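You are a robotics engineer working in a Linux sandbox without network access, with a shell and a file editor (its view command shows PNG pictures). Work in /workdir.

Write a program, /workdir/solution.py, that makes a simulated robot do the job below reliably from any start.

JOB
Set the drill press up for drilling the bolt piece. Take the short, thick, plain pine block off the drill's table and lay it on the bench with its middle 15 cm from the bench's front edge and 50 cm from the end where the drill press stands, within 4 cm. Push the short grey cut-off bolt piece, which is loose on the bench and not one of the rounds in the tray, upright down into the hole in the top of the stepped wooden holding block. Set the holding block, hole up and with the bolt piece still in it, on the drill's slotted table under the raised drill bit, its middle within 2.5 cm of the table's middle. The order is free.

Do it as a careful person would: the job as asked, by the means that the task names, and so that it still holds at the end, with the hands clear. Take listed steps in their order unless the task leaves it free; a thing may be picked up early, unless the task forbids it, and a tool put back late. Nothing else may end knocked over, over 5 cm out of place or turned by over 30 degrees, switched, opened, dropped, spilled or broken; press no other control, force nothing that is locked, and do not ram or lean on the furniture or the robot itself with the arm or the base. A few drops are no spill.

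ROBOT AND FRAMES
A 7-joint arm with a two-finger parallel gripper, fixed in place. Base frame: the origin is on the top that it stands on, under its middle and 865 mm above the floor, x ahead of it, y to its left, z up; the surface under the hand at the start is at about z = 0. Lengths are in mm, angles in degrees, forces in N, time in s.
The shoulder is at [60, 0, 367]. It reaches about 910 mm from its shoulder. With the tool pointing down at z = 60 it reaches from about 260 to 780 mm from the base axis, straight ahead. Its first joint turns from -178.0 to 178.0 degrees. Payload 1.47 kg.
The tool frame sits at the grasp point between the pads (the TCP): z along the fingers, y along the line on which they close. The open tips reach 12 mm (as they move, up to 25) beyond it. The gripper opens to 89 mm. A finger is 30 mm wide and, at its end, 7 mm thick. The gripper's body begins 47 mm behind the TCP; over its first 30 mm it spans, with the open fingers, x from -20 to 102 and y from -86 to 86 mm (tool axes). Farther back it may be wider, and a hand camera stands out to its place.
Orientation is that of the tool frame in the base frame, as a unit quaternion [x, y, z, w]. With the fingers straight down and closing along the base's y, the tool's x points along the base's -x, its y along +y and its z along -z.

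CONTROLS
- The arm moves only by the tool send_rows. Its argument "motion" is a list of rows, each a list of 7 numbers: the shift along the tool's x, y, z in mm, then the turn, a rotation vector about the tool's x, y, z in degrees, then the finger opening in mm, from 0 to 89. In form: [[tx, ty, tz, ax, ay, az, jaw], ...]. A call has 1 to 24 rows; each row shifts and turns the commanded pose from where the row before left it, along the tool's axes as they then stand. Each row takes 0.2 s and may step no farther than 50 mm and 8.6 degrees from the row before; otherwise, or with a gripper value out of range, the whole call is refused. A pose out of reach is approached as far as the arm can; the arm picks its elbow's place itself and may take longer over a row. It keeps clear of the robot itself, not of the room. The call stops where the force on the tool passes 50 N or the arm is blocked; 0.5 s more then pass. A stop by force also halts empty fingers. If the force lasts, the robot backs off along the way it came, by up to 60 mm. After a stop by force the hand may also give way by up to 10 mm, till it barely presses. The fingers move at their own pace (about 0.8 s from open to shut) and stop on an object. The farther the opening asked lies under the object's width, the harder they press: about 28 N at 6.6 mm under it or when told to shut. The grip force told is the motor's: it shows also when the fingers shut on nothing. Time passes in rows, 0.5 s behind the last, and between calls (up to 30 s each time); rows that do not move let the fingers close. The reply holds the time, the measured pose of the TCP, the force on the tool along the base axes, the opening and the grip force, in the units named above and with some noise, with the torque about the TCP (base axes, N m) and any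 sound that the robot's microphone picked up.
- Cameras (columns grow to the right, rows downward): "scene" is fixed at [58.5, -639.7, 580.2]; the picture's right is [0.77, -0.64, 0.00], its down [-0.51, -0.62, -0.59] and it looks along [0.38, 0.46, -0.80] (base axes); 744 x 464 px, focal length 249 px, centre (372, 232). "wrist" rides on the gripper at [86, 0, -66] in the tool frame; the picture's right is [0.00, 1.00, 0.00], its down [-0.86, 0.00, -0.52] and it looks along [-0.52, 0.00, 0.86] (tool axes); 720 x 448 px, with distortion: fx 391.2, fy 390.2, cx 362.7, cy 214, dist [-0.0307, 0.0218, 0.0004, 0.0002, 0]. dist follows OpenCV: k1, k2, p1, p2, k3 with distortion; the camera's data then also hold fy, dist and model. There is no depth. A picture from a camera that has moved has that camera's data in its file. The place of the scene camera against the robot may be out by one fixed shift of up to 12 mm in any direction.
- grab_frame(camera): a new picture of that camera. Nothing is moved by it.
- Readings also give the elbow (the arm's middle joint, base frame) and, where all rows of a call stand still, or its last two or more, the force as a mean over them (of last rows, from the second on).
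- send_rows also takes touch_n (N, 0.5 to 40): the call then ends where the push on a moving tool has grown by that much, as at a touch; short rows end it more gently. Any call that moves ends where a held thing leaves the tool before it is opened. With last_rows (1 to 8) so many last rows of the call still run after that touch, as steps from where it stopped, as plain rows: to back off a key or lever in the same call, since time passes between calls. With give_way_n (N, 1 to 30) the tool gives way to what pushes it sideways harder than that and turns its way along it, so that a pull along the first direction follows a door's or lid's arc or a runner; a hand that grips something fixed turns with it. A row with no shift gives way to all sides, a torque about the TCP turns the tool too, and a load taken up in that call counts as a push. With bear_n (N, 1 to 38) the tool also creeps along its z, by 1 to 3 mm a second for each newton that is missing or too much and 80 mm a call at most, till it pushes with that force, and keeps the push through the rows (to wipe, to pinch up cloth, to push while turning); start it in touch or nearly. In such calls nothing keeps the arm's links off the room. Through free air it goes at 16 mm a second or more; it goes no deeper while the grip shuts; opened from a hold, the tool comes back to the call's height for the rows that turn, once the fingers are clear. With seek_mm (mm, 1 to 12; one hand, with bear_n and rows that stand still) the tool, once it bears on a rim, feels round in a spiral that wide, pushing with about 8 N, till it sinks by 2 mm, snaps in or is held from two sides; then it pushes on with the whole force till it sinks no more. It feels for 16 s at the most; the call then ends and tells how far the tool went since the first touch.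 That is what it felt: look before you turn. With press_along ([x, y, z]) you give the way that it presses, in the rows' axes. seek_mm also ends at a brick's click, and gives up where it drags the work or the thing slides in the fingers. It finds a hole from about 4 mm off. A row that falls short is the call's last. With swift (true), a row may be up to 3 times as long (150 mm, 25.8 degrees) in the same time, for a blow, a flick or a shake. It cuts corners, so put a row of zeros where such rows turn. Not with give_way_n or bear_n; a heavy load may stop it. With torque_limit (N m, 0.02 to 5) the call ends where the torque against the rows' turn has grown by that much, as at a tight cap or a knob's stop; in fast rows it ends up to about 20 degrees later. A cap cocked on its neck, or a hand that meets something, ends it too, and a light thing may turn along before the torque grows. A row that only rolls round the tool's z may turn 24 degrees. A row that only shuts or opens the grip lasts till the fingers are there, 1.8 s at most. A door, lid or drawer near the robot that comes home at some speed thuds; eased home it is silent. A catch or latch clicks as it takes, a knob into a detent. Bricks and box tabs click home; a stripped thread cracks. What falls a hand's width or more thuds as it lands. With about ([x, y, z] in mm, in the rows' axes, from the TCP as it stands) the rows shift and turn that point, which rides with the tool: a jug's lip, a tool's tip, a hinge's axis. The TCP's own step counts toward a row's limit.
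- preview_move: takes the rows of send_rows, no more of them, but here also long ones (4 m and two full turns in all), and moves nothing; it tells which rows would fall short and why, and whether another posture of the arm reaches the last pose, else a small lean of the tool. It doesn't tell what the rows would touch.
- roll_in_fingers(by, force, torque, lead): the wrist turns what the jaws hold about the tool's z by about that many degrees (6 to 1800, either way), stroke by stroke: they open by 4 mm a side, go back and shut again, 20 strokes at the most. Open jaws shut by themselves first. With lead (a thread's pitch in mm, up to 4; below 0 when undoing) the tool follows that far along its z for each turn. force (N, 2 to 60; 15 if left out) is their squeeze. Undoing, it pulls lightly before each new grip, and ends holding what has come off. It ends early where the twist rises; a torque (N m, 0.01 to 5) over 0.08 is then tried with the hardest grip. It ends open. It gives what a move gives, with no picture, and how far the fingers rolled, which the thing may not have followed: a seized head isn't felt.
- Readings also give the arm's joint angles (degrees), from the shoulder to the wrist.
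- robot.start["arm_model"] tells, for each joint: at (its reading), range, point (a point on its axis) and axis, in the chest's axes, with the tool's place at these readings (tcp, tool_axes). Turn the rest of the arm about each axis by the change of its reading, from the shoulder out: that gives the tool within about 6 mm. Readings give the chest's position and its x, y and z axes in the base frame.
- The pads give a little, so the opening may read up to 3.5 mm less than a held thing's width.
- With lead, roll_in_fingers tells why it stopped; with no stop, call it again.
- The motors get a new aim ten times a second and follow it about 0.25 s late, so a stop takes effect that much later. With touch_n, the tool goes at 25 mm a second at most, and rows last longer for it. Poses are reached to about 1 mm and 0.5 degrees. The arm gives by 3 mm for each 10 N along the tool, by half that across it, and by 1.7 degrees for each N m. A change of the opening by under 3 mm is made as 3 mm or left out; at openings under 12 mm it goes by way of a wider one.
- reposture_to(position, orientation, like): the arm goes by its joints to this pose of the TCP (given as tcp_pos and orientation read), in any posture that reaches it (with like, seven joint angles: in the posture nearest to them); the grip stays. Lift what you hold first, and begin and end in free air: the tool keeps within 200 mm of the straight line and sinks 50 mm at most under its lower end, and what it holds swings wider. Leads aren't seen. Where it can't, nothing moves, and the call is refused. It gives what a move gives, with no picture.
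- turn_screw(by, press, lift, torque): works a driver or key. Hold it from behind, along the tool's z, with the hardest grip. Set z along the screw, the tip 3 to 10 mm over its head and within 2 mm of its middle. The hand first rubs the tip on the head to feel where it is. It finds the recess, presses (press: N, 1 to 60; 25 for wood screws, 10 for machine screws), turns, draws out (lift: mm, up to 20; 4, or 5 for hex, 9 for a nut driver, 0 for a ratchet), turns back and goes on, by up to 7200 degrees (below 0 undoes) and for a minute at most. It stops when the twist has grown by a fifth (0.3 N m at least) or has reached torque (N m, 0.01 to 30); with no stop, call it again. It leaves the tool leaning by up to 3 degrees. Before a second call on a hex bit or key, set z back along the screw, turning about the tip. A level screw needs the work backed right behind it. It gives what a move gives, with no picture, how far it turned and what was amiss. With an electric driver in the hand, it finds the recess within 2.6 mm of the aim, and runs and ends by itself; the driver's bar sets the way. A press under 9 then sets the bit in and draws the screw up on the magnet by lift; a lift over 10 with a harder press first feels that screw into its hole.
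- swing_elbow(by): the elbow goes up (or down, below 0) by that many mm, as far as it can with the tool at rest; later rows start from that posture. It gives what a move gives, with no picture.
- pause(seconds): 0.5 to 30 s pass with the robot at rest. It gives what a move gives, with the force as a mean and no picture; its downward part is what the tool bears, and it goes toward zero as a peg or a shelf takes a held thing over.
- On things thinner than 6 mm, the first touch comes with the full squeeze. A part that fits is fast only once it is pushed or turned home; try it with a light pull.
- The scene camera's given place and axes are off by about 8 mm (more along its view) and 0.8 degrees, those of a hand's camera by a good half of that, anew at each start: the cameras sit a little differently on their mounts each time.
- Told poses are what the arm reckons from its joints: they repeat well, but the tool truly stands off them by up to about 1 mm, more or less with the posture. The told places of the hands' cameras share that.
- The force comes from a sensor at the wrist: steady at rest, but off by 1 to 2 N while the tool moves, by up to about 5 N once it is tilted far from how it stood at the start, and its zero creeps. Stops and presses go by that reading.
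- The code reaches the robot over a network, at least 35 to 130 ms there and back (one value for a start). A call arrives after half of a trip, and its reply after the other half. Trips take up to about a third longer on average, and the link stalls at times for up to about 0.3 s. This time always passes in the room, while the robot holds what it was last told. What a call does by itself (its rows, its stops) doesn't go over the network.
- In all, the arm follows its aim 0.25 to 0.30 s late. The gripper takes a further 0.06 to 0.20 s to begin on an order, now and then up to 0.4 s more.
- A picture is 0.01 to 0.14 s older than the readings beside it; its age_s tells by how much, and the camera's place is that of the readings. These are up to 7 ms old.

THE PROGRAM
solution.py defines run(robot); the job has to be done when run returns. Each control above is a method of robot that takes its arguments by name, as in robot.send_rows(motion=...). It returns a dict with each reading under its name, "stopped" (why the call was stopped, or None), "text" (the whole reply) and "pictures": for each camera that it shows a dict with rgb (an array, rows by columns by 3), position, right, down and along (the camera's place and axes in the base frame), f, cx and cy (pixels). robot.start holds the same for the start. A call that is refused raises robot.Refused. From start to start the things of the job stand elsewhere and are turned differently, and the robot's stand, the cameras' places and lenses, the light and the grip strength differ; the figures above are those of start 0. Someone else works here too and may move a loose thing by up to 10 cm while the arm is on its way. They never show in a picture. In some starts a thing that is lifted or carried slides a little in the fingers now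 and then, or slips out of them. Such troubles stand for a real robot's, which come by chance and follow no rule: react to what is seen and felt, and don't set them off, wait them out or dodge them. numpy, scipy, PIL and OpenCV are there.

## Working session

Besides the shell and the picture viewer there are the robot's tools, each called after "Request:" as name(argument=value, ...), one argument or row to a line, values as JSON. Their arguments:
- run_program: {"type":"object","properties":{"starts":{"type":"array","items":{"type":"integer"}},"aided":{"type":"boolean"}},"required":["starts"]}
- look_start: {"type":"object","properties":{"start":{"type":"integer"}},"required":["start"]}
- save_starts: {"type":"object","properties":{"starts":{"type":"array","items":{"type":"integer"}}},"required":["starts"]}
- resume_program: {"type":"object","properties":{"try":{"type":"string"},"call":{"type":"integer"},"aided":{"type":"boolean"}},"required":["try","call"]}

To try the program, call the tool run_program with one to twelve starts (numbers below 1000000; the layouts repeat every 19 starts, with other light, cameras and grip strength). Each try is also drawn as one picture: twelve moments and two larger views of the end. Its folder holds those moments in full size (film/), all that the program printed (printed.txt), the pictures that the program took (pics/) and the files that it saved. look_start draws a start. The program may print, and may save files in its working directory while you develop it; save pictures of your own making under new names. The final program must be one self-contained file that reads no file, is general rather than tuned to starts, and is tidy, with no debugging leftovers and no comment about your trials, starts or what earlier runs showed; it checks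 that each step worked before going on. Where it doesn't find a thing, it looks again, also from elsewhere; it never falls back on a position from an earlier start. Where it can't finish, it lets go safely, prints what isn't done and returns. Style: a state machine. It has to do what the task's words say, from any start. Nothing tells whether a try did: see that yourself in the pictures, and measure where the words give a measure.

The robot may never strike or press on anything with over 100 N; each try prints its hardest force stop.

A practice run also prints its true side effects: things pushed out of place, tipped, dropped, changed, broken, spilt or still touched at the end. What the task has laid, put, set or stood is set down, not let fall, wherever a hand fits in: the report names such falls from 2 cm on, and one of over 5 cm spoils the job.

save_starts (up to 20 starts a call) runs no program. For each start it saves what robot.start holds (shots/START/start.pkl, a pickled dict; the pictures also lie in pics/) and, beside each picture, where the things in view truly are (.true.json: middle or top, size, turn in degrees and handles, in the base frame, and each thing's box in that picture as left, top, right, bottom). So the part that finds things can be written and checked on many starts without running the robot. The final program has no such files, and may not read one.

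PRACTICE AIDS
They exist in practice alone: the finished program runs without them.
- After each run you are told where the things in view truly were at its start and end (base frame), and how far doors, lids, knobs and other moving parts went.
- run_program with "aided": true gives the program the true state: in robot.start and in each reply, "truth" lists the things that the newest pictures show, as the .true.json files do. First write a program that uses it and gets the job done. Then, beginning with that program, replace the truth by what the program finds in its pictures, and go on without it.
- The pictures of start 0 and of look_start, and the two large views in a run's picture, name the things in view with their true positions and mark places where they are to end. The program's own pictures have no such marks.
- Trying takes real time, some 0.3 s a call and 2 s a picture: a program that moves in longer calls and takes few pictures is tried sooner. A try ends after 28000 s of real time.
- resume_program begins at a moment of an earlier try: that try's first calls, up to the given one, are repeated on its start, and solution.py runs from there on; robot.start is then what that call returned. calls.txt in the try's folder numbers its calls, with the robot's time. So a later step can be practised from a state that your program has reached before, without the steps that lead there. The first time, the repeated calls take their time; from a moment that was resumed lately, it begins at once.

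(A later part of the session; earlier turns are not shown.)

```bash
cd /workdir && wc -l src/*.py && cat src/job.py
```

```text
  298 src/arm.py
   54 src/dev.py
   28 src/exp1.py
   47 src/exp2.py
   51 src/exp3.py
   11 src/exp4.py
   24 src/exp5.py
   76 src/explib.py
   17 src/fault.py
  608 src/job.py
  179 src/vis1.py
  277 src/vis2.py
 1670 total


THE_BOLT, THE_PINE, THE_BLOCK = "bolt piece", "pine block", "holding block"
PINE_GOAL = (-500.0, 150.0)
INSERTION_TILT = 15.0
ROOMY = 14.0
ASLANT = (5, 57, -5, 65)
TWISTS = (0, 25, -25, 50, -50, 75, -75, 100, -100, 125, -125, 150, -150)
BLOCK_GRIPS = [(57, 5, 28), (61, 2, 29), (53, 12, 29), (57, 14, 30), (65, 2, 32)]
BLOCK_RIGHTINGS = [(57, 8, 24), (-33, 8, 24)]
GOALS = {THE_BOLT: "the bolt piece is not in the holding block's hole",
         THE_PINE: "the pine block does not lie at its place on the bench",
         THE_BLOCK: "the holding block does not stand on the middle of the drill's table"}


class Transfer:
    """A planned move of a thing: the poses at which it is gripped and let go, and the state that follows the grip.

    Fingers that stand askew to the thing turn it by that much as they close.
    """

    def __init__(self, name, width, grip, goal, then, skew=0):
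        self.name, self.width, self.grip, self.goal, self.then = name, width, grip, goal, then
        self.skew, self.setbacks = skew, 0
        self.opening = opening(width + abs(skew))

    def grips_like(self, other):
        return np.linalg.norm(self.grip.to_base(50 * np.eye(3)) - other.grip.to_base(50 * np.eye(3)), axis=1).max() < 4


def opening(width):
    return min(width + 22, 89)


def on_table(place):
    return place[2] > TABLE_HEIGHT - 10


def hover(pose):
    """The pose from which a grip is approached."""
    return pose.moved(20 * UP - 60 * pose.out if on_table(pose.tcp) else 45 * UP)


class Job:
    """The state machine: each state is a method that returns the next state."""

    def __init__(self, robot):
        self.arm = Arm(robot)
        self.bearing = self.arm.kinematics.bearing
        self.colours = self.bench = self.table = self.room = self.transfer = self.last_state = None
        self.done, self.last_seen, self.failed, self.visits = set(), {}, [], collections.Counter()

    def run(self):
        state = self.survey
        while state and self.visits["recover"] < 40:
            self.visits[state.__name__] += 1
            try:
                state = state()
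            except Setback as setback:
                print(f"{state.__name__}: {setback}")
                state, self.last_state = self.recover, state

    # ---- getting about

    def clearance(self, pose, gap=None, ignore=None):
        points = hand_points(self.arm.gap if gap is None else gap)
        if self.arm.load:
            points = np.concatenate([points, self.arm.load.points])
        return self.room.clearance(pose.to_base(points), ignore)

    def feasible(self, poses, gap=None, ignore=None, margin=3.0):
        return (all(abs(wrap(p.az - self.bearing(p.tcp))) < 160 and self.clearance(p, gap, ignore) >= margin for p in poses)
                and all(self.arm.kinematics.solve(p, 3) is not None for p in poses))

    def leg(self, a, joints, b, least):
        """The straight way between two poses: its cost, the joints at its end and its moves. None if it is barred."""
        arm, end = self.arm, self.arm.kinematics.solve(b)
        if end is None:
            return None
        span = arm.span(a, b)
        way = [arm.between(a, b, share) for share in np.linspace(0, 1, int(span / 12) + 2)]
        room = min(map(self.clearance, way))
        if arm.load:
            span *= 1 + 3 * np.mean(self.room.beside_clutter([pose.to_base(arm.load.middle) for pose in way]) < 50)
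        if room >= ROOMY:
            moves = arm.swings(a, joints, b, end, min(room / 2, 20 if arm.load else 50))
            return moves and (span + 15 + 5 * len(moves), end, moves)
        if room >= least and abs(arm.turn(a, b)) + abs(b.lean - a.lean) < 22:
            return 3 * span + 20, end, [(b, None)]
        return None

    def route(self, start, goal):
        """The moves of the cheapest way through poses above the two ends and back from them."""
        arm, poses = self.arm, [goal]
        for end, other in ((start, goal), (goal, start)):
            rises = {0, 25, 70, max(0, round(other.tcp[2] - end.tcp[2] + 10))}
            backs = [0 * UP, -50 * self.bench.u, -110 * self.bench.u, -110 * self.bench.v, 70 * self.bench.u]
            poses += [end.moved(rise * UP + back) for rise in rises for back in backs if rise or back.any()]
            poses += [Pose(end.tcp + 60 * UP, end.az, lean) for lean in (0, 30) if not arm.load]
        half = arm.between(start, goal, 0.5)
        poses += [Pose(half.tcp + 30 * UP + out * heading(self.bearing(half.tcp)), az, half.lean)
                  for out in (-80, 80, 160) for az in (start.az, half.az, goal.az)]
        if arm.load:
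            poses += [half.moved(20 * UP + reach * heading(azimuth(goal.tcp - start.tcp) + 90)) for reach in (-150, -80, 80, 150)]
        least = min(5.0, self.clearance(start) - 2, self.clearance(goal) - 2)
        order, reached = itertools.count(), set()
        queue = [(0.0, next(order), 0.0, None, start, arm.joints, [])]
        while queue:
            _, _, cost, unchecked_from, pose, joints, moves = heapq.heappop(queue)
            if pose in reached:
                continue
            if unchecked_from:
                leg = self.leg(unchecked_from, joints, pose, least)
                if leg:
                    cost += leg[0]
                    heapq.heappush(queue, (cost + arm.span(pose, goal), next(order), cost, None, pose, leg[1], moves + leg[2]))
            elif pose is goal:
                return moves
            else:
                reached.add(pose)
                for onward in poses:
                    guess = cost + arm.span(pose, onward) + arm.span(onward, goal) + (20 if onward is goal else 40)
                    heapq.heappush(queue, (guess, next(order), cost, pose, onward, joints, moves))
        raise Setback("there is no clear way")

    def go(self, goal):
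        """Goes to a pose: briskly where there is room, and elsewhere slowly enough to stop at a touch."""
        for pose, joints in self.route(self.arm.pose, goal):
            if joints is None:
                self.arm.glide(pose, 10.0, 12)
            else:
                self.arm.swing(pose, joints)

    def view_of(self, target, distance, leans=(31, 20, 42, 10, 55, 0), az=None):
        """Takes a picture of a place, from straight above if the arm can."""
        for lean, twist in sorted(itertools.product(leans, TWISTS[:9]), key=lambda c: 10 * leans.index(c[0]) + abs(c[1])):
            pose = self.arm.aimed_at(target, (self.bearing(target) if az is None else az) + twist, lean, distance)
            if (on_table(target) or self.room.shows(pose.to_base(self.arm.eye), target)) and self.feasible([pose], 89, margin=20):
                self.go(pose)
                if not self.arm.load:
                    self.arm.open(89)
                return self.arm.look()
        return None

    def views_of_table(self):
        views = [self.view_of(self.table + 16 * UP, 270, leans, self.bench.yaw + side) for side, leans in ((35, (66, 60)), (5, (60, 56, 68)))]
        if not any(views):
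            raise Setback("the drill's table cannot be looked at")
        return [view for view in views if view]

    def search(self, name):
        """Pictures of the bench: where the thing was last, then everywhere within reach."""
        places = [self.bench.place(u, v) for u, v in ((-300, 180), (-300, 480), (-540, 200), (-520, 480), (-130, 150))]
        for place in ([at(self.last_seen[name], 0)] if name in self.last_seen else []) + places:
            view = self.view_of(place, 330)
            if view is not None:
                yield view, place

    def note(self, name, thing):
        self.room.things[name], self.last_seen[name] = thing, thing.middle
        return thing

    def on_bench(self, place):
        u, v, _ = self.bench.local(place)
        return -700 < u < 0 < v < 680

    def back_off(self):
        """Takes the empty hand out from among things, if that gives it more room."""
        pose = self.arm.pose
        if self.clearance(pose) < min(40, self.clearance(hover(pose))):
            self.arm.feel(hover(pose), 10.0, 12)

    def next_search(self):
        """The state that looks for the next thing to be dealt with; the holding block's turn comes last."""
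        searches = [state for name, state in ((THE_BOLT, self.find_bolt), (THE_PINE, self.find_pine)) if name not in self.done]
        if not searches and THE_BLOCK not in self.done:
            searches = [self.find_block]
        return next((state for state in searches if self.visits[state.__name__] < 14), None)

    # ---- finding the way round

    def survey(self):
        """Finds the bench, calibrates the camera on its grain, then finds the drill's table and the loose things."""
        arm, views, bench = self.arm, [], None
        shoulder = arm.kinematics.points[0]
        arm.open(89)
        for az in (-45, 0, -90, 45, 90, -135, 135):
            if bench is None or len(views) < 2:
                pose = Pose(at(shoulder, 420) + 440 * heading(az), az, 50)
                arm.swing(pose, arm.kinematics.solve(pose))
                views.append(arm.look())
                bench = find_bench(views, Colours(views))
        if bench is None:
            raise Setback("the bench's corner is not in view")
        for place, twist, lean, distance in (((-120, 450, 100), 0, 60, 430), ((-320, 450, 0), 0, 35, 340), ((-310, 300, 0), 80, 0, 360),
                                             ((-290, 250, 0), 0, 50, 280), ((-310, 250, 0), -80, 0, 360), ((-400, 180, 0), 0, 15, 380),
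                                             ((-530, 330, 0), 0, 15, 400)):
            target = bench.place(*place)
            poses = (arm.aimed_at(target, self.bearing(target) + twist, lean + more, distance) for more in (0, -8, 8, -16, 16, -24))
            pose = next((p for p in poses if arm.kinematics.solve(p) is not None), None)
            if pose:
                arm.swing(pose, arm.kinematics.solve(pose))
                views.append(arm.look())
        self.colours = colours = Colours(views)
        for _ in range(2):
            arm.mount, matches, misfit = calibrate(views, bench.place(-330, 300), colours.warmth, arm.mount)
        self.bench = find_bench(views, colours) or bench
        self.table, fit = find_table(views, self.bench)
        if matches < 60 or misfit > 1.0 or fit < 0.38:
            raise Setback("the pictures of the bench and the drill's table do not agree")
        self.room = Room(self.bench, self.table, shoulder)
        block = max((fit_shape([v], colours.deal, BLOCK, self.bench.place(-330, 300), 330) for v in views[-6:]), key=lambda s: s.score)
        if block.score > 0.55:
            self.note(THE_BLOCK, block)
        places = [spot.place(BOLT_CAP) for view in views for spot in grey_spots(view, colours) if spot.alone]
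        places = [place for place in places if self.on_bench(place)]
        if places:
            self.note(THE_BOLT, Sighting(BOLT, at(max(places, key=lambda p: sum(apart(p, q) < 6 for q in places)), 0), 0))
        self.room.map_clutter(views, colours)
        return self.next_search()

    def fit_block(self, view, near, reach):
        upright, tipped = (fit_shape([view], self.colours.deal, shape, near, reach) for shape in (BLOCK, BLOCK_ON_SIDE))
        return tipped if tipped.score > max(upright.score + 0.1, 0.68) else upright

    def locate_block(self):
        """Finds the holding block anew; returns it and the pictures that show it."""
        if on_table(self.last_seen.get(THE_BLOCK, UP)):
            views = self.views_of_table()
            block = fit_shape(views, self.colours.bright, BLOCK, self.table, 100)
            if block.score > 0.45:
                return self.note(THE_BLOCK, block), views
        for view, place in self.search(THE_BLOCK):
            block = self.fit_block(view, place, 260)
            if block.score > 0.4 and apart(block.middle, place) > 50:
                view = self.view_of(block.middle, 330) or view
                block = self.fit_block(view, block.middle, 120)
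            if block.score > 0.55 or block.score > 0.42 and apart(block.middle, self.last_seen.get(THE_BLOCK, UP)) < 70:
                return self.note(THE_BLOCK, block), [view]
        raise Setback("the holding block is not to be seen")

    def locate_pine(self):
        def best_fit(views, evidence, near, reach):
            return max((fit_shape(views, evidence, shape, near, reach) for shape in (PINE, PINE_ON_EDGE, PINE_ON_END)), key=lambda s: s.score)

        if on_table(self.last_seen.get(THE_PINE, self.table)):
            pine = best_fit(self.views_of_table(), self.colours.bright, self.table, 90)
            if pine.score > 0.6:
                return self.note(THE_PINE, pine)
        for view, place in self.search(THE_PINE):
            pine = best_fit([view], self.colours.pine, place, 260)
            if pine.score > 0.6:
                return self.note(THE_PINE, pine)
        raise Setback("the pine block is not to be seen")

    def sight_again(self, name):
        """Checks from close by that a thing is still where it was, and takes its place more exactly."""
        thing, view = self.room.things[name], self.arm.look()
        if name == THE_BOLT:
            seen = match_bolt(view, self.colours, thing, 14)
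        else:
            evidence = self.colours.bright if on_table(thing.middle) else self.colours.pine if name == THE_PINE else self.colours.deal
            seen = fit_shape([view], evidence, thing.shape, thing.middle, 110, thing.yaw)
        if seen.score < 0.35:
            raise Setback(f"the {name} is no longer where it was")
        self.note(name, seen)
        if apart(seen.middle, thing.middle) > 4 + thing.shape.size[1] / 6 or abs(seen.yaw - thing.yaw) > 7:
            raise Setback(f"the {name} has moved")
        return seen.middle - thing.middle

    # ---- picking up and putting down

    def choose(self, *options):
        """Settles on the first transfer that the arm can reach and has room for, and whose grip has not just failed."""
        for t in itertools.chain(*options, self.block_aside()):
            poses = ([t.goal, hover(t.goal)] if t.goal else []) + [t.grip, hover(t.grip)]
            if not any(map(t.grips_like, self.failed)) and self.feasible(poses, opening(t.width), t.name):
                self.transfer = t
                return self.pick_up
        self.failed = []
        raise Setback("there is no room for a grip")

    def free_places(self, name, shape, places, yaws, margin):
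        """Those of the places and turns at which a thing would lie well on the bench and clear of the others."""
        for place, yaw in itertools.product(places, yaws):
            outline = Box(place, yaw, shape.size).points()
< truncated lines 301-332 >
...:
            yaw = bearing + turn
            if apart(thing.middle, place) + abs(wrap(thing.yaw - yaw, thing.shape.period)) < 20:
                break
            if self.feasible([Pose(place + 14 * UP, bearing, 58, (0, 0, 25))], 70, name):
                goals.append((place, yaw))
        yield from self.moves(name, grips, goals, self.put_down)

    def rightings(self, name, upright, grips):
        """Transfers that turn a tipped thing up again by a quarter turn of the hand; grips are as for moves."""
        thing = self.room.things[name]
        goals = self.handy_places(name, upright, 90 if upright.size[0] == thing.shape.size[0] else 0, 480)
        for top, (lean, back, height) in itertools.product(thing.shape.tops, grips):
            width, topward = thing.shape.width(top), heading(thing.yaw + top)
            grip = Pose(thing.middle + back * topward + height * UP, azimuth(-lean * topward), lean, (0, 0, tip_reach(width)))
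            sole = grip.to_tool(thing.middle + (thing.shape.size[2] * UP - upright.size[2] * topward) / 2)
            if self.feasible([grip, hover(grip)], opening(width), name):
                yield from (Transfer(name, width, grip, Pose(place, yaw, lean - 90 * np.sign(lean), sole), self.put_down) for place, yaw in goals)

    def block_aside(self):
        """Transfers that make room by moving the holding block to a handier place."""
        if THE_BLOCK not in self.done:
            grips = [(lean, 0, 26) for lean in (0, 15, 30, 45)] + BLOCK_GRIPS
            yield from self.asides(THE_BLOCK, grips)

    def pick_up(self):
        arm, t = self.arm, self.transfer
        arm.open(t.opening)
        self.go(hover(t.grip))
        grip = t.grip.moved(self.sight_again(t.name))
        arm.glide(hover(grip))
        if self.room.things[t.name].shape is BOLT_LYING:
            arm.glide(grip.moved(4 * UP), 5.0, 8)
            arm.feel(grip.moved(-5 * UP), 0.7, 3)
            arm.glide(arm.pose.moved(2 * UP), 1.0)
        else:
            arm.glide(grip, 5.0, 8)
        self.sight_again(t.name)
        self.room.things[t.name].yaw += t.skew
        arm.grasp(t.name, self.room.things[t.name], t.width)
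        del self.room.things[t.name]
        if not on_table(grip.tcp):
            arm.glide(hover(grip), 10.0)
        elif t.name == THE_PINE:
            arm.glide(grip.moved(10 * UP), 5.0)
        return t.then

    def lower(self, depth, force=8):
        """Lowers the load until it rests."""
        if not self.arm.feel(self.arm.pose.moved(-depth * UP), 2.0, force):
            raise Setback("nothing was felt under the load")

    def release(self):
        arm, load = self.arm, self.arm.load
        self.last_seen[load.name] = arm.pose.to_base(load.middle)
        arm.open(opening(load.width))
        self.back_off()

    def put_down(self):
        goal = self.transfer.goal
        self.go(hover(goal))
        if not self.arm.feel(goal.moved(8 * UP), 5.0, 6):
            self.lower(25)
        self.release()
        return self.next_search()

    def put_back(self):
        """Gives up a grip that does not serve, by setting the thing down where it was."""
        self.failed.append(self.transfer)
        self.transfer.goal = self.transfer.grip
        return self.put_down()

    def recover(self):
        """After a setback: goes on with what is in the hand, or frees the hand and looks for the thing again."""
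        if self.room is None:
            return self.survey if self.visits["survey"] < 3 else None
        if self.arm.load:
            self.transfer.setbacks += 1
            return self.transfer.then if self.transfer.setbacks < 4 else self.put_back if self.transfer.setbacks < 6 else None
        if self.arm.dropped:
            name, place = self.arm.dropped
            self.last_seen[name], self.arm.dropped = place, None
        elif self.last_state == self.pick_up:
            self.failed.append(self.transfer)
        if self.arm.jaw == 0:
            self.arm.open(opening(self.arm.gap))
        if self.clearance(self.arm.pose) < 60:
            self.back_off()
        return self.next_search()

    # ---- the bolt piece

    def support(self, place):
        """The height of what lies under a place: one of the holding block's steps, or the bench."""
        steps = boxes_of(self.room.things[THE_BLOCK]) if THE_BLOCK in self.room.things else []
        return max([2 * box.half[2] for box in steps if box.distance(at(place, 1)) < 0] + [0.0])

    def spot_near(self, view, place, reach):
        spots = [s for level in (0.4, 0.55) for s in grey_spots(view, self.colours, place[2], level)]
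        return next((s for s in spots if apart(s.place(place[2]), place) < reach), None)

    def inspect(self, place):
        """Looks at a grey spot from two sides; returns the bolt piece if shape and height are its own."""
        above = self.view_of(place, 190)
        first = above and self.spot_near(above, place, 16)
        standing = first and first.length < min(11, 1.45 * first.width)
        lying = first and 22 < first.length < 34 and first.width < 9.5 and self.room.beside_clutter([place])[0] > 0
        aslant = (standing or lying) and self.view_of(place, 190, [lean for lean in ASLANT if abs(lean - self.arm.pose.lean) > 20])
        second = aslant and self.spot_near(aslant, first.place(place[2]), 16)
        if not second:
            return None
        height = min(np.arange(-5, 80, 0.5), key=lambda z: apart(first.place(z), second.place(z)))
        floor = self.support(first.place(height))
        if standing and abs(height - floor - BOLT_CAP) < 6:
            return Sighting(BOLT, at(first.place(height), floor), 0)
        return first.as_lying_bolt(floor) if lying and height - floor < 18 else None

    def locate_bolt(self):
        for view, place in self.search(THE_BOLT):
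            spots = [s.place(15) for s in grey_spots(view, self.colours) if s.alone or self.room.beside_clutter([s.place(15)])[0] > 3]
            spots += [s.place(z + 8) for *_, z in BLOCK.faces[:2] for s in grey_spots(view, self.colours, z, 0.55) if self.support(s.place(z + 8)) == z]
            for spot in sorted(filter(self.on_bench, spots), key=lambda p: apart(p, place))[:3]:
                bolt = self.inspect(spot)
                if bolt:
                    return self.note(THE_BOLT, bolt)
        raise Setback("the bolt piece is not to be seen")

    def find_bolt(self):
        block, views = self.locate_block()
        if on_table(block.middle) or block.shape is not BLOCK:
            return self.choose(self.rightings(THE_BLOCK, BLOCK, BLOCK_RIGHTINGS))
        if self.visits["insert_bolt"] and self.last_state != self.press_bolt and self.bolt_in_hole(block, views):
            return self.press_bolt
        bolt = self.locate_bolt()
        if bolt.shape is BOLT:
            return self.choose(self.insertions(bolt))
        grips = [(lean, back, 1.2 + abs(lean) / 4) for lean in (0, 15, -15, 30) for back in (-lean / 3, 10, -10)]
        return self.choose(self.rightings(THE_BOLT, BOLT, [(58, -1.5, 13.7), (54, -1.5, 13.1)]), self.asides(THE_BOLT, grips))

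    def insertion_azimuth(self, hole, lean):
        for twist in TWISTS:
            az = self.bearing(hole) + twist
            poses = [Pose(hole + rise * UP, az, lean + tilt, (0, 0, 25)) for tilt, rise in ((0, 22), (INSERTION_TILT, 32))]
            if self.feasible(poses, 20, THE_BLOCK, 8):
                return az
        return None

    def insertions(self, bolt):
        """Grips on the top of the standing bolt piece that leave its shank free and also suit the hole."""
        hole = at(self.room.things[THE_BLOCK].middle, BLOCK_HEIGHT)
        for lean in (0, 10, -10, 20, -20, 30, -30, 38, 45):
            if self.insertion_azimuth(hole, lean) is not None:
                for twist in TWISTS:
                    grip = Pose(bolt.middle + (16 - abs(lean) / 15) * UP, self.bearing(bolt.middle) + twist, lean, (-lean / 3.2, 0, 25))
                    if self.clearance(grip, 32, THE_BOLT) > 7 and self.room.shows(hover(grip).to_base(self.arm.eye), bolt.middle):
                        yield Transfer(THE_BOLT, BOLT_WIDTH, grip, None, self.insert_bolt)

    def insert_bolt(self):
        """Dips the edge of the tilted bolt piece into the hole, draws it to the hole's wall and rights it there."""
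        arm, foot, lean = self.arm, self.arm.load.middle * (1, 0, 1), self.arm.load.lean
        attempt = self.transfer.setbacks
        block = self.locate_block()[0] if attempt else self.room.things[THE_BLOCK]
        hole = at(block.middle, BLOCK_HEIGHT)
        az = self.insertion_azimuth(hole, lean)
        if az is None:
            raise Setback("the hole is out of reach with this grip")
        out, aside, shank = heading(az), heading(az + 90), -UP @ Pose(hole, az, lean).axes
        self.go(Pose(hole - 18 * out + 27 * UP, az, lean + INSERTION_TILT, foot))
        for reach, offset in ((18, 10 * UP - 13 * out), (5, 7 * UP + 4 * out)):
            hole = find_hole(arm.look(), self.colours, hole, reach)
            if hole is None:
                raise Setback("the hole is not where the holding block was")
            arm.glide(Pose(hole + offset + 2 * attempt * UP, az, lean + INSERTION_TILT, foot), 4.0, 6)
        for _ in range(3):
            error = (hole - arm.pose.to_base(foot)) @ aside + (0, 0, 1, -1)[attempt]
            if abs(error) > 0.35:
                arm.rows([np.r_[error * aside @ arm.tool, 0, 0, 0]])
        if arm.feel(arm.pose.moved(-20 * UP), 1.0, 2):
            slid = arm.pose.to_base(foot)[2] - BLOCK_HEIGHT
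            foot = foot + (slid * shank if slid > 2.5 else 0)
        arm.rows([np.r_[-0.7 * out @ arm.tool, 0, 0, 0]] * 11, bear_n=3, press_along=(-UP @ arm.tool).tolist())
        arm.rows([(0, 0, 0, 0, -INSERTION_TILT / 8, 0)] * 8 + [np.zeros(6)] * 3, bear_n=3, about=foot.tolist(), press_along=shank.tolist())
        place = arm.pose.to_base(foot)
        if place[2] > BLOCK_HEIGHT - 10:
            arm.feel(arm.pose.moved((BLOCK_HEIGHT - 11 - place[2]) * UP), 1.0, 8)
            place = arm.pose.to_base(foot)
        if place[2] > BLOCK_HEIGHT - 5:
            arm.glide(arm.pose.moved(25 * UP), 4.0)
            raise Setback("the bolt piece did not go into the hole")
        self.last_seen[THE_BOLT] = place
        arm.open(18)
        arm.glide(arm.pose.moved(25 * UP), 5.0)
        return self.press_bolt

    def press_bolt(self):
        """Pushes the bolt piece home with the shut fingers, then checks it by its height and by sight."""
        arm, top = self.arm, at(self.last_seen[THE_BOLT], SEATED_HEIGHT)
        arm.open(0)
        for az, lean in itertools.product([arm.pose.az] + [self.bearing(top) + twist for twist in TWISTS], (0, 10, 20, 30)):
            tip = (-12 if lean else 0, 0, 25)
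            pose = Pose(top + 27 * UP, az, lean, tip)
            if self.feasible([pose, pose.moved(-27 * UP)], ignore=THE_BLOCK):
                break
        self.go(pose)
        for force in (10, 38):
            arm.feel(pose.moved(-40 * UP), 1.5, force)
            home = arm.pose.to_base(tip)[2] < SEATED_HEIGHT + 1.5
            if home:
                break
        arm.glide(pose.moved(10 * UP), 8.0)
        if not (home and self.bolt_in_hole(*self.locate_block())):
            raise Setback("the bolt piece is not home in the hole")
        self.done.add(THE_BOLT)
        return self.next_search()

    def bolt_in_hole(self, block, views):
        """Whether the bolt piece's round top shows in the middle of the holding block."""
        tops = [find_bolt_top(view, self.colours, block.middle + (SEATED_HEIGHT - 1) * UP, 10) for view in views if block.shape is BLOCK]
        spots = [top is not None and self.spot_near(view, top, 12) for view, top in zip(views, tops)]
        tops = [top for top, spot in zip(tops, spots) if top is not None and not (spot and spot.length > 20)]
        if tops:
            self.last_seen[THE_BOLT] = tops[-1]
        return bool(tops)

    # ---- the two blocks

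    def find_pine(self):
        if THE_BLOCK not in self.room.things:
            self.locate_block()
        pine, goal = self.locate_pine(), self.bench.place(*PINE_GOAL)
        if pine.shape is PINE and apart(pine.middle, goal) < 28:
            self.done.add(THE_PINE)
            return self.next_search()
        height = pine.shape.size[2] / 2
        if on_table(pine.middle):
            grips = [(lean, back, height + 2) for lean, back in ((57, 6), (62, 2), (57, 14), (66, 6), (62, 18), (70, 10), (70, 22), (75, 24))]
        else:
            grips = [(lean, 0, height + more) for more in (0, 6) for lean in (0, 15, 30, 45, 57)]
        if pine.shape is PINE:
            places = [goal] + [goal + r * heading(a) for r in (11, 22) for a in range(0, 360, 45)]
            goals = self.free_places(THE_PINE, PINE, places, self.bench.yaw + np.array([90, 110, 70, 130, 45, 0]), 10)
            direct = self.moves(THE_PINE, grips, goals, self.put_down)
        else:
            direct = self.rightings(THE_PINE, PINE, [(57, 0, height), (-33, 2, height)])
        return self.choose(direct, self.asides(THE_PINE, grips))

    def find_block(self):
        block, views = self.locate_block()
        if not self.bolt_in_hole(block, views):
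            self.done.discard(THE_BOLT)
            raise Setback("the bolt piece does not show upright in the hole")
        if on_table(block.middle) and apart(block.middle, self.table) < 14:
            self.done.add(THE_BLOCK)
            self.done.discard(THE_PINE)
            return self.find_pine
        goals = [(self.table, self.bench.yaw + turn) for turn in (0, 8, -8, 16)]
        return self.choose(self.moves(THE_BLOCK, BLOCK_GRIPS, goals, self.set_on_table))

    def set_on_table(self):
        """Feels for the table short of the bit, then slips the holding block under the bit."""
        arm, goal = self.arm, self.transfer.goal
        if apart(arm.tcp, goal.tcp) > 70:
            self.go(goal.moved((24 + 6 * self.transfer.setbacks) * UP - 60 * goal.out))
        self.lower(50, 10)
        rest = arm.tcp[2]
        for _ in range(2):
            if arm.tcp[2] < rest + 3:
                arm.glide(arm.pose.moved((rest + 4 - arm.tcp[2]) * UP), 2.0)
        arm.feel(goal.moved((arm.tcp[2] - goal.tcp[2]) * UP), 3.0, 6)
        self.lower(15, 6)
        self.release()
        return self.find_block

    # ---- the end

    def let_go(self):
        """Sets down whatever is still held, and takes the hand away from it."""
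        if self.arm.load:
            self.lower(self.arm.tcp[2])
            self.release()


def run(robot):
    job = Job(robot)
    for step in (job.run, job.let_go):
        try:
            step()
        except (Setback, robot.Refused) as trouble:
            print(f"stopped: {trouble}")
    undone = [text for name, text in GOALS.items() if name not in job.done]
    print("Not done: " + "; ".join(undone) if undone else "The drill press is set up.")
```

```bash
cd /workdir && cat src/arm.py
```

```text
class Setback(Exception):
    """A step did not go as planned; the job looks again and retries."""


class Pose:
    """A tool pose with the fingers closing level: the camera side faces az, the fingers lean out that way."""

    def __init__(self, place, az, lean, point=(0, 0, 0)):
        """The pose that has this point of the tool frame at this place."""
        self.az, self.lean, self.out = float(az), float(lean), heading(az)
        sin, cos = np.sin(np.radians(lean)), np.cos(np.radians(lean))
        self.axes = np.column_stack([cos * self.out + sin * UP, heading(az - 90), sin * self.out - cos * UP])
        self.tcp = np.asarray(place, float) - self.axes @ np.asarray(point, float)

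    def moved(self, shift):
        return Pose(self.tcp + shift, self.az, self.lean)

    def to_base(self, points):
        return self.tcp + np.asarray(points) @ self.axes.T

    def to_tool(self, points):
        return (np.asarray(points) - self.tcp) @ self.axes


class Kinematics:
    """The arm's joints for a pose. Its usual posture has the elbow up and the links little twisted."""

    def __init__(self, start):
        model, chest, origin = start["arm_model"], np.array(start["chest axes"]), np.array(start["chest position"])
        self.rest = np.array(model["at"], float)
        self.points = np.array(model["point"]) @ chest + origin
        self.axes = np.array(model["axis"]) @ chest
        self.axes /= np.linalg.norm(self.axes, axis=1)[:, None]
        self.tcp, self.tool = np.array(model["tcp"]) @ chest + origin, (np.array(model["tool_axes"]) @ chest).T
        self.low, self.high = np.array(model["range"], float).T + [[3], [-3]]
        self.high[3] = 169    # folded further, the arm comes too close to itself

    def bearing(self, place):
        return azimuth(place - self.points[0])

    def forward(self, joints):
        """The TCP, the tool's axes, and a point and the axis of each joint."""
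        turns = Rotation.from_rotvec(self.axes * (joints - self.rest)[:, None], degrees=True).as_matrix()
        turn, shift, points, axes = np.eye(3), np.zeros(3), [], []
        for point, axis, step in zip(self.points, self.axes, turns):
            points.append(turn @ point + shift)
            axes.append(turn @ axis)
            turn, shift = turn @ step, shift + turn @ (point - step @ point)
        return turn @ self.tcp + shift, turn @ self.tool, np.array(points), np.array(axes)

    def settle(self, pose, joints, untwist=0.0):
        """Joint angles for a pose, near the given ones but drawn to untwisted links; None if there are none."""
        pull = untwist * np.diag([0, 0, 1.0, 0, 1.5, 0, 0])
        for _ in range(30):
            tcp, tool, points, axes = self.forward(joints)
            error = np.r_[tcp - pose.tcp, 300 * Rotation.from_matrix(tool @ pose.axes.T).as_rotvec(), pull @ joints]
            slopes = np.vstack([np.radians(np.cross(axes, tcp - points).T), np.radians(300 * axes.T), pull])
            step = -np.linalg.solve(slopes.T @ slopes + 1e-4 * np.eye(7), slopes.T @ error)
            joints = joints + step * 20 / max(20, np.abs(step).max())
            if np.abs(step).max() < 0.2:
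                break
        return joints if np.linalg.norm(error[:6]) < 4 and np.all((self.low < joints) & (joints < self.high)) else None

    def solve(self, pose, spare=0):
        """The usual posture for a pose, or None if it leaves the joints fewer degrees to spare."""
        bearing = self.bearing(pose.to_base((0, 0, -250)))
        twist = wrap(pose.az - bearing)
        aside = 0.7 * pose.lean * np.sin(np.radians(twist))
        for elbow, stoop in ((aside, 50), (0, -20)):
            joints = self.settle(pose, np.array([bearing - elbow, stoop, elbow, 120, 0, 0, -twist], float), 0.01)
            if joints is not None and min(82 - abs(joints[2]), joints[3] - 38, 169 - joints[3], 74 - abs(joints[4]), joints[5] + 91) > spare:
                return joints
        return None


@functools.lru_cache(maxsize=None)
def hand_points(gap):
    """Points on the gripper, its camera and the wrist, in the tool frame."""
    tip = tip_reach(gap)
    half = [(x, gap / 2 + y, tip - back) for x in (-15, -5, 5, 15)
            for back, thick in ((0, 7), (10, 7), (20, 13), (35, 13), (50, 25)) for y in (0, thick)]
    half += itertools.product((-20, 20), (0, 25, 50 + 0.4 * gap), (-47, -62, -77))
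    half += itertools.product((-57, 38), (0, 20, 40), (-77, -100, -123))
    half += itertools.product((-30, 0, 30), (52,), (-85, -110, -135))
    half += [(x, y, z) for y in (0, 12, 24) for x, z in ((45, -75), (60, -70), (75, -64), (90, -62), (104, -62), (112, -75), (120, -88), (100, -102))]
    half += [(*(48 * heading(a)[:2]), -back) for a in range(0, 181, 45) for back in range(150, 300, 25)]
    return np.concatenate([np.array(half, float), np.array(half, float) * (1, -1, 1)])


class Box:
    """An upright box, given by the middle of its underside; its upright edges may be rounded."""

    def __init__(self, middle, yaw, size, radius=0):
        self.half, self.radius = np.asarray(size, float) / 2, radius
        self.centre = middle + self.half[2] * UP
        self.axes = np.column_stack([heading(yaw), heading(yaw + 90), UP])

    def distance(self, points):
        over = np.abs((points - self.centre) @ self.axes) - self.half
        x, y, z = over[..., 0] + self.radius, over[..., 1] + self.radius, over[..., 2]
        level = np.hypot(x.clip(0), y.clip(0)) + np.maximum(x, y).clip(None, 0) - self.radius
        return np.hypot(level.clip(0), z.clip(0)) + np.maximum(level, z).clip(None, 0)

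    def points(self):
        marks = [np.linspace(-h, h, int(h / 7) + 2) for h in self.half[:2]] + [[-self.half[2], self.half[2]]]
        return self.centre + np.array(list(itertools.product(*marks))) @ self.axes.T


def boxes_of(thing):
    x, y = heading(thing.yaw), heading(thing.yaw + 90)
    return [Box(thing.middle + ((x0 + x1) * x + (y0 + y1) * y) / 2, thing.yaw, (x1 - x0, y1 - y0, height))
            for x0, x1, y0, y1, height in thing.shape.faces]


class Room:
    """What the hand has to keep clear of: the drill press, the clutter on the bench and the job's things."""

    # Parts of the drill press from its table's middle: (u, v, underside), (length, width, height), rounding.
    DRILL = (((0, 0, -22), (164, 168, 22), 0),       # table
             ((0, 58, -135), (172, 330, 36), 20),    # foot
             ((0, 90, -60), (84, 170, 58), 30),      # table bracket
             ((0, 131, -135), (58, 58, 700), 29),    # column
             ((11, 2, 60), (10, 10, 110), 5),        # bit
             ((11, 2, 165), (42, 42, 100), 21),      # chuck
             ((0, 90, 245), (150, 330, 350), 0))     # head
    CLUTTER_HEIGHT = 24.0

    def __init__(self, bench, table, shoulder):
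        self.fixed = [Box(table + bench.place(*place) - bench.corner, bench.yaw, *form) for place, *form in self.DRILL]
        self.fixed.append(Box(at(shoulder, 0), 0, (170, 170, 450)))
        self.grid = Grid(bench.place(-400, 330), 520, 2.0)
        self.spare = np.full((self.grid.size,) * 2, 1e3, np.float32)
        self.bench, self.things = bench, {}

    def map_clutter(self, views, colours):
        """Notes whatever lies on the bench besides chips and the job's things."""
        taken, count = np.zeros((2,) + self.spare.shape)
        for view in views:
            pale = colours.paleness(view) > 0.2
            for box in (box for thing in self.things.values() for box in boxes_of(thing)):
                pale &= ~grow(view.outline(box.points()), 5)
            pale, seen = self.grid.draw(view, self.CLUTTER_HEIGHT / 2, pale, view.unhidden(4))
            taken, count = taken + pale * seen, count + seen
        local = self.bench.local(np.dstack([self.grid.xy, 0 * count]))
        clutter = (taken >= 0.4 * count) & (local[..., 0] < -25) & (local[..., 1] > 25)
        _, labels, stats, _ = cv2.connectedComponentsWithStats(np.uint8(clutter))
        clutter &= stats[labels, 4] * self.grid.step ** 2 > 200
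        self.spare = cv2.distanceTransform(np.uint8(~clutter), cv2.DIST_L2, 5) * self.grid.step

    def shows(self, eye, target):
        """Whether the drill press leaves the line of sight to a place on the bench free."""
        line = np.linspace(eye, target, 30)[:20]
        return min(box.distance(line).min() for box in self.fixed) > 12

    def beside_clutter(self, points):
        """The level distance of each point from the clutter."""
        cells = np.clip(np.round(self.grid.cell(points)).astype(int), 0, self.grid.size - 1)
        return self.spare[cells[:, 1], cells[:, 0]]

    def distance(self, points, ignore=None):
        """The least distance of these points from anything but the named thing and the bench top."""
        boxes = self.fixed + [box for name, thing in self.things.items() if name != ignore for box in boxes_of(thing)]
        beside, over = self.beside_clutter(points), points[:, 2] - self.CLUTTER_HEIGHT
        clutter = np.where(beside > 0, np.hypot(beside, over.clip(0)), over).min()
        return min(clutter, *(box.distance(points).min() for box in boxes))

    def clearance(self, points, ignore=None):
        """The same with the bench top, which may be skimmed."""
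        return min(self.distance(points, ignore), points[:, 2].min() + 5)


class Load:
    """A thing in the grip, with points on it and the middle of its underside in the tool frame."""

    def __init__(self, name, thing, pose, width):
        self.name, self.width, self.lean = name, width, pose.lean
        self.points = pose.to_tool(np.concatenate([box.points() for box in boxes_of(thing)]))
        self.middle = pose.to_tool(thing.middle)


class Arm:
    """Moves the robot, keeps its latest readings, and notices when the load is gone."""

    def __init__(self, robot):
        self.robot, self.kinematics = robot, Kinematics(robot.start)
        self.jaw, self.load, self.dropped, self.mount = 89.0, None, None, np.zeros(6)
        self._note(robot.start)
        camera = robot.start["pictures"]["wrist"]
        self.eye = (np.asarray(camera["position"]) - self.tcp) @ self.tool
        self.gaze = np.asarray(camera["along"]) @ self.tool

    def _note(self, reply):
        self.tcp, self.tool = np.array(reply["tcp_pos"], float), Rotation.from_quat(reply["orientation"]).as_matrix()
        self.gap, self.squeeze, self.joints = reply["finger_gap"], reply["grasp_force"], np.array(reply["joint angles"], float)
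        self.pose = Pose(self.tcp, azimuth(self.tool[:, 1]) + 90, np.degrees(np.arctan2(self.tool[2, 0], -self.tool[2, 2])))
        return reply["stopped"]

    def _call(self, control, **arguments):
        """Runs one control and returns why it stopped, if it did."""
        stopped = self._note(control(**arguments))
        if self.load and (stopped or not self.holds(self.load.width)):
            if not self.holds(self.load.width) or "left the tool" in stopped:
                self._note(self.robot.pause(seconds=1.0))
            if not self.holds(self.load.width):
                self.dropped, self.load = (self.load.name, self.pose.to_base(self.load.middle)), None
                raise Setback(f"the {self.dropped[0]} slipped out of the fingers")
        return stopped

    def holds(self, width):
        return abs(self.gap - width) < 2.5 + 0.06 * width and self.squeeze > 4

    def rows(self, steps, **options):
        """Sends shifts and turns in the tool's axes."""
        motion = [[*map(float, step), float(self.jaw)] for step in steps]
        for first in range(0, len(motion), 24):
            stopped = self._call(self.robot.send_rows, motion=motion[first:first + 24], **options)
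            if stopped:
                return stopped
        return None

    def feel(self, pose, step, force=None):
        """Goes straight to a pose, by this many mm a row; tells whether something stopped it."""
        for _ in range(3):
            shift, turn = pose.tcp - self.tcp, Rotation.from_matrix(self.tool.T @ pose.axes).as_rotvec(degrees=True)
            count = int(max(np.linalg.norm(shift) / step, np.linalg.norm(turn) / 7)) + 1
            steps = [np.r_[Rotation.from_rotvec(-turn * i / count, degrees=True).apply(shift @ self.tool), turn] / count for i in range(count)]
            stopped = self.rows(steps, **({"touch_n": force} if force else {}))
            if not stopped or "left the tool" not in stopped:
                break
        return bool(stopped)

    def glide(self, pose, step=25.0, force=None):
        """Goes straight to a pose that is expected to be free."""
        if self.feel(pose, step, force):
            raise Setback("the hand met something on its way")
        if np.linalg.norm(self.tcp - pose.tcp) > 6:
            raise Setback("the hand fell short of its place")

    def swing(self, pose, joints):
        """Goes to a pose by the joints, or by rows where that is refused."""
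        try:
            stopped = self._call(self.robot.reposture_to, position=pose.tcp.tolist(), like=joints.tolist(),
                                 orientation=Rotation.from_matrix(pose.axes).as_quat().tolist())
        except self.robot.Refused:
            return self.glide(pose)
        if stopped and "left the tool" not in stopped:
            raise Setback("the arm met something on its way")
        if stopped:
            self.glide(pose)

    def turn(self, a, b):
        """The turn about the vertical from pose a to pose b, taken the way that the wrist can."""
        bearings = [self.kinematics.bearing(p.tcp) for p in (a, b)]
        return bearings[1] + wrap(b.az - bearings[1]) - bearings[0] - wrap(a.az - bearings[0])

    def span(self, a, b):
        return np.linalg.norm(b.tcp - a.tcp) + abs(self.turn(a, b)) + abs(b.lean - a.lean)

    def between(self, a, b, share):
        return Pose(a.tcp + share * (b.tcp - a.tcp), a.az + share * self.turn(a, b), a.lean + share * (b.lean - a.lean))

    def swings(self, a, from_joints, b, to_joints, stray, splits=4):
        """Joint moves, as (pose, joints), that keep the tool level and within stray of the straight way; or None."""
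        def off(share):
            tcp, tool, _, _ = self.kinematics.forward(from_joints + share * (to_joints - from_joints))
            pose = self.between(a, b, share)
            return np.linalg.norm(tcp - pose.tcp) + 120 * np.linalg.norm(tool[2] - pose.axes[2])

        if max(map(off, (0.25, 0.5, 0.75))) < stray:
            return [(b, to_joints)]
        half = self.between(a, b, 0.5)
        joints = self.kinematics.settle(half, (from_joints + to_joints) / 2) if splits else None
        first = joints is not None and self.swings(a, from_joints, half, joints, stray, splits - 1)
        second = first and self.swings(half, joints, b, to_joints, stray, splits - 1)
        return first + second if second else None

    def open(self, jaw):
        self.load, self.jaw = None, float(np.clip(jaw, 0, 89))
        if abs(self.gap - self.jaw) > 1.5:
            self.rows([np.zeros(6)])

    def grasp(self, name, thing, width):
        self.open(0)
        self.rows([np.zeros(6)])
        if not self.holds(width):
            raise Setback(f"the fingers did not get hold of the {name}")
        self.load = Load(name, thing, self.pose, width)

    def look(self):
        self._call(self.robot.pause, seconds=0.5)
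        picture = self.robot.grab_frame(camera="wrist")["pictures"]["wrist"]
        return View(picture, self.tcp, self.tool, self.gap, self.mount)

    def aimed_at(self, target, az, lean, distance):
        """The pose from which the camera has the target in the middle of its picture."""
        return Pose(target, az, lean, self.eye + distance * self.gaze)
```

```bash
cd /workdir && sed -n 293,345p src/job.py; diff src_012/job.py src/job.py | head -150
```

```text
        shoulder = self.arm.kinematics.points[0]
        places = [self.bench.place(u, v) for u in range(-520, -100, 30) for v in range(110, 400, 30)]
        places = [p for p in places if apart(p, self.bench.place(*PINE_GOAL)) > 0.7 * shape.size[0]]
        places.sort(key=lambda p: abs(apart(p, shoulder) - reach) - min(self.room.beside_clutter([p])[0], 130))
        return [goal for p in places for goal in self.free_places(name, shape, [p], [self.bearing(p) + turn], 25)][:40]

    def moves(self, name, grips, goals, then):
        """Transfers to any of the goals (place, turn); grips are (lean, the finger tips' way short of the middle, their height)."""
        thing, goals = self.room.things[name], list(goals)
        turns = sorted((0, 180, 90, 270), key=lambda t: (t % 180, abs(wrap(thing.yaw + t - self.bearing(thing.middle)))))
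        for skew, turn, (lean, back, height) in itertools.product((0, 12, -12, 24, -24), turns, grips):
            width = thing.shape.width(turn)

            def pose(middle, az):
                return Pose(middle - back * heading(az) + height * UP, az, lean, (0, 0, tip_reach(width)))

            grip = pose(thing.middle, thing.yaw + turn + skew)
            if width + abs(skew) < 78 and self.feasible([grip, hover(grip)], opening(width + abs(skew))):
                ends = range(turn % thing.shape.period, 360, thing.shape.period)
                yield from (Transfer(name, width, grip, pose(place, yaw + end), then, skew) for place, yaw in goals for end in ends)

    def asides(self, name, grips):
        """Transfers that take a thing to where a leaning hand has room, unless it is at the best such place already."""
        thing, goals = self.room.things[name], []
        turn = 180 - max(thing.shape.tops, default=0)
        for place, bearing in self.handy_places(name, thing.shape, turn, 580):
            yaw = bearing + turn
            if apart(thing.middle, place) + abs(wrap(thing.yaw - yaw, thing.shape.period)) < 20:
                break
            if self.feasible([Pose(place + 14 * UP, bearing, 58, (0, 0, 25))], 70, name):
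                goals.append((place, yaw))
        yield from self.moves(name, grips, goals, self.put_down)

    def rightings(self, name, upright, grips):
        """Transfers that turn a tipped thing up again by a quarter turn of the hand; grips are as for moves."""
        thing = self.room.things[name]
        goals = self.handy_places(name, upright, 90 if upright.size[0] == thing.shape.size[0] else 0, 480)
        for top, (lean, back, height) in itertools.product(thing.shape.tops, grips):
            width, topward = thing.shape.width(top), heading(thing.yaw + top)
            grip = Pose(thing.middle + back * topward + height * UP, azimuth(-lean * topward), lean, (0, 0, tip_reach(width)))
            sole = grip.to_tool(thing.middle + (thing.shape.size[2] * UP - upright.size[2] * topward) / 2)
            if self.feasible([grip, hover(grip)], opening(width), name):
                yield from (Transfer(name, width, grip, Pose(place, yaw, lean - 90 * np.sign(lean), sole), self.put_down) for place, yaw in goals)

    def block_aside(self):
        """Transfers that make room by moving the holding block to a handier place."""
        if THE_BLOCK not in self.done:
            grips = [(lean, 0, 26) for lean in (0, 15, 30, 45)] + BLOCK_GRIPS
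            yield from self.asides(THE_BLOCK, grips)

    def pick_up(self):
        arm, t = self.arm, self.transfer
        arm.open(t.opening)
9a10
> BLOCK_RIGHTINGS = [(57, 8, 24), (-33, 8, 24)]
167c168,171
<         self.arm.glide(self.arm.pose.moved(-55 * self.arm.tool[:, 2]), 10.0, 12)
---
>         """Takes the empty hand out from among things, if that gives it more room."""
>         pose = self.arm.pose
>         if self.clearance(pose) < min(40, self.clearance(hover(pose))):
>             self.arm.feel(hover(pose), 10.0, 12)
217a222,225
>     def fit_block(self, view, near, reach):
>         upright, tipped = (fit_shape([view], self.colours.deal, shape, near, reach) for shape in (BLOCK, BLOCK_ON_SIDE))
>         return tipped if tipped.score > max(upright.score + 0.1, 0.68) else upright
> 
226c234
<             block = fit_shape([view], self.colours.deal, BLOCK, place, 260)
---
>             block = self.fit_block(view, place, 260)
229c237
<                 block = fit_shape([view], self.colours.deal, BLOCK, block.middle, 120)
---
>                 block = self.fit_block(view, block.middle, 120)
255c263
<             seen = fit_shape([view], evidence, thing.shape, thing.middle, 110, thing.yaw + np.arange(-50, 51, 10))
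---
>             seen = fit_shape([view], evidence, thing.shape, thing.middle, 110, thing.yaw)
283,284c291,292
<     def handy_places(self, name, shape, reach):
<         """Free places on the bench, with their bearings; first those that are roomy and at this reach."""
---
>     def handy_places(self, name, shape, turn, reach):
>         """Places, with their bearings, that are free for a shape so turned from the bearing; first roomy ones at this reach."""
287c295
<         places = [p for p in places if apart(p, self.bench.place(*PINE_GOAL)) > shape.size[0]]
---
>         places = [p for p in places if apart(p, self.bench.place(*PINE_GOAL)) > 0.7 * shape.size[0]]
289c297
<         return [goal for p in places for goal in self.free_places(name, shape, [p], [self.bearing(p)], 35)][:40]
---
>         return [goal for p in places for goal in self.free_places(name, shape, [p], [self.bearing(p) + turn], 25)][:40]
296c304
<             width = thing.shape.size[0 if turn % 180 else 1]
---
>             width = thing.shape.width(turn)
302,303c310,311
<             if width + abs(skew) < 78 and self.feasible([grip, hover(grip)], opening(width + abs(skew)), name):
<                 ends = [turn] if thing.shape is BOLT_LYING else [turn % 180, turn % 180 - 180]
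---
>             if width + abs(skew) < 78 and self.feasible([grip, hover(grip)], opening(width + abs(skew))):
>                 ends = range(turn % thing.shape.period, 360, thing.shape.period)
309,311c317,320
<         for place, bearing in self.handy_places(name, BLOCK, 580):
<             yaw = bearing + 180 - max(thing.shape.tops, default=0)
<             if apart(thing.middle, place) + abs(wrap(thing.yaw - yaw, 360 if name == THE_BOLT else 180)) < 20:
---
>         turn = 180 - max(thing.shape.tops, default=0)
>         for place, bearing in self.handy_places(name, thing.shape, turn, 580):
>             yaw = bearing + turn
>             if apart(thing.middle, place) + abs(wrap(thing.yaw - yaw, thing.shape.period)) < 20:
319c328,329
<         thing, goals = self.room.things[name], self.handy_places(name, upright, 480)
---
>         thing = self.room.things[name]
>         goals = self.handy_places(name, upright, 90 if upright.size[0] == thing.shape.size[0] else 0, 480)
321c331
<             width, topward = thing.shape.size[0 if top % 180 else 1], heading(thing.yaw + top)
---
>             width, topward = thing.shape.width(top), heading(thing.yaw + top)
437,438c447,448
<         if on_table(block.middle):
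<             return self.choose()
---
>         if on_table(block.middle) or block.shape is not BLOCK:
>             return self.choose(self.rightings(THE_BLOCK, BLOCK, BLOCK_RIGHTINGS))
525c535
<         tops = [find_bolt_top(view, self.colours, block.middle + (SEATED_HEIGHT - 1) * UP, 10) for view in views]
---
>         tops = [find_bolt_top(view, self.colours, block.middle + (SEATED_HEIGHT - 1) * UP, 10) for view in views if block.shape is BLOCK]
558c568
<             raise Setback("the bolt piece does not show in the hole")
---
>             raise Setback("the bolt piece does not show upright in the hole")
567c577
<         """Brings the holding block in high from the front, feels for the table short of the bit, and slips it under the bit."""
---
>         """Feels for the table short of the bit, then slips the holding block under the bit."""
570,573c580,581
<             height = 12 + 10 * min(self.visits["set_on_table"], 2)
<             self.go(goal.moved(height * UP - 48 * goal.out - 150 * self.bench.v))
<             arm.glide(goal.moved(height * UP - 48 * goal.out), 7.0, 6)
<         self.lower(45, 10)
---
>             self.go(goal.moved((24 + 6 * self.transfer.setbacks) * UP - 60 * goal.out))
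>         self.lower(50, 10)
```

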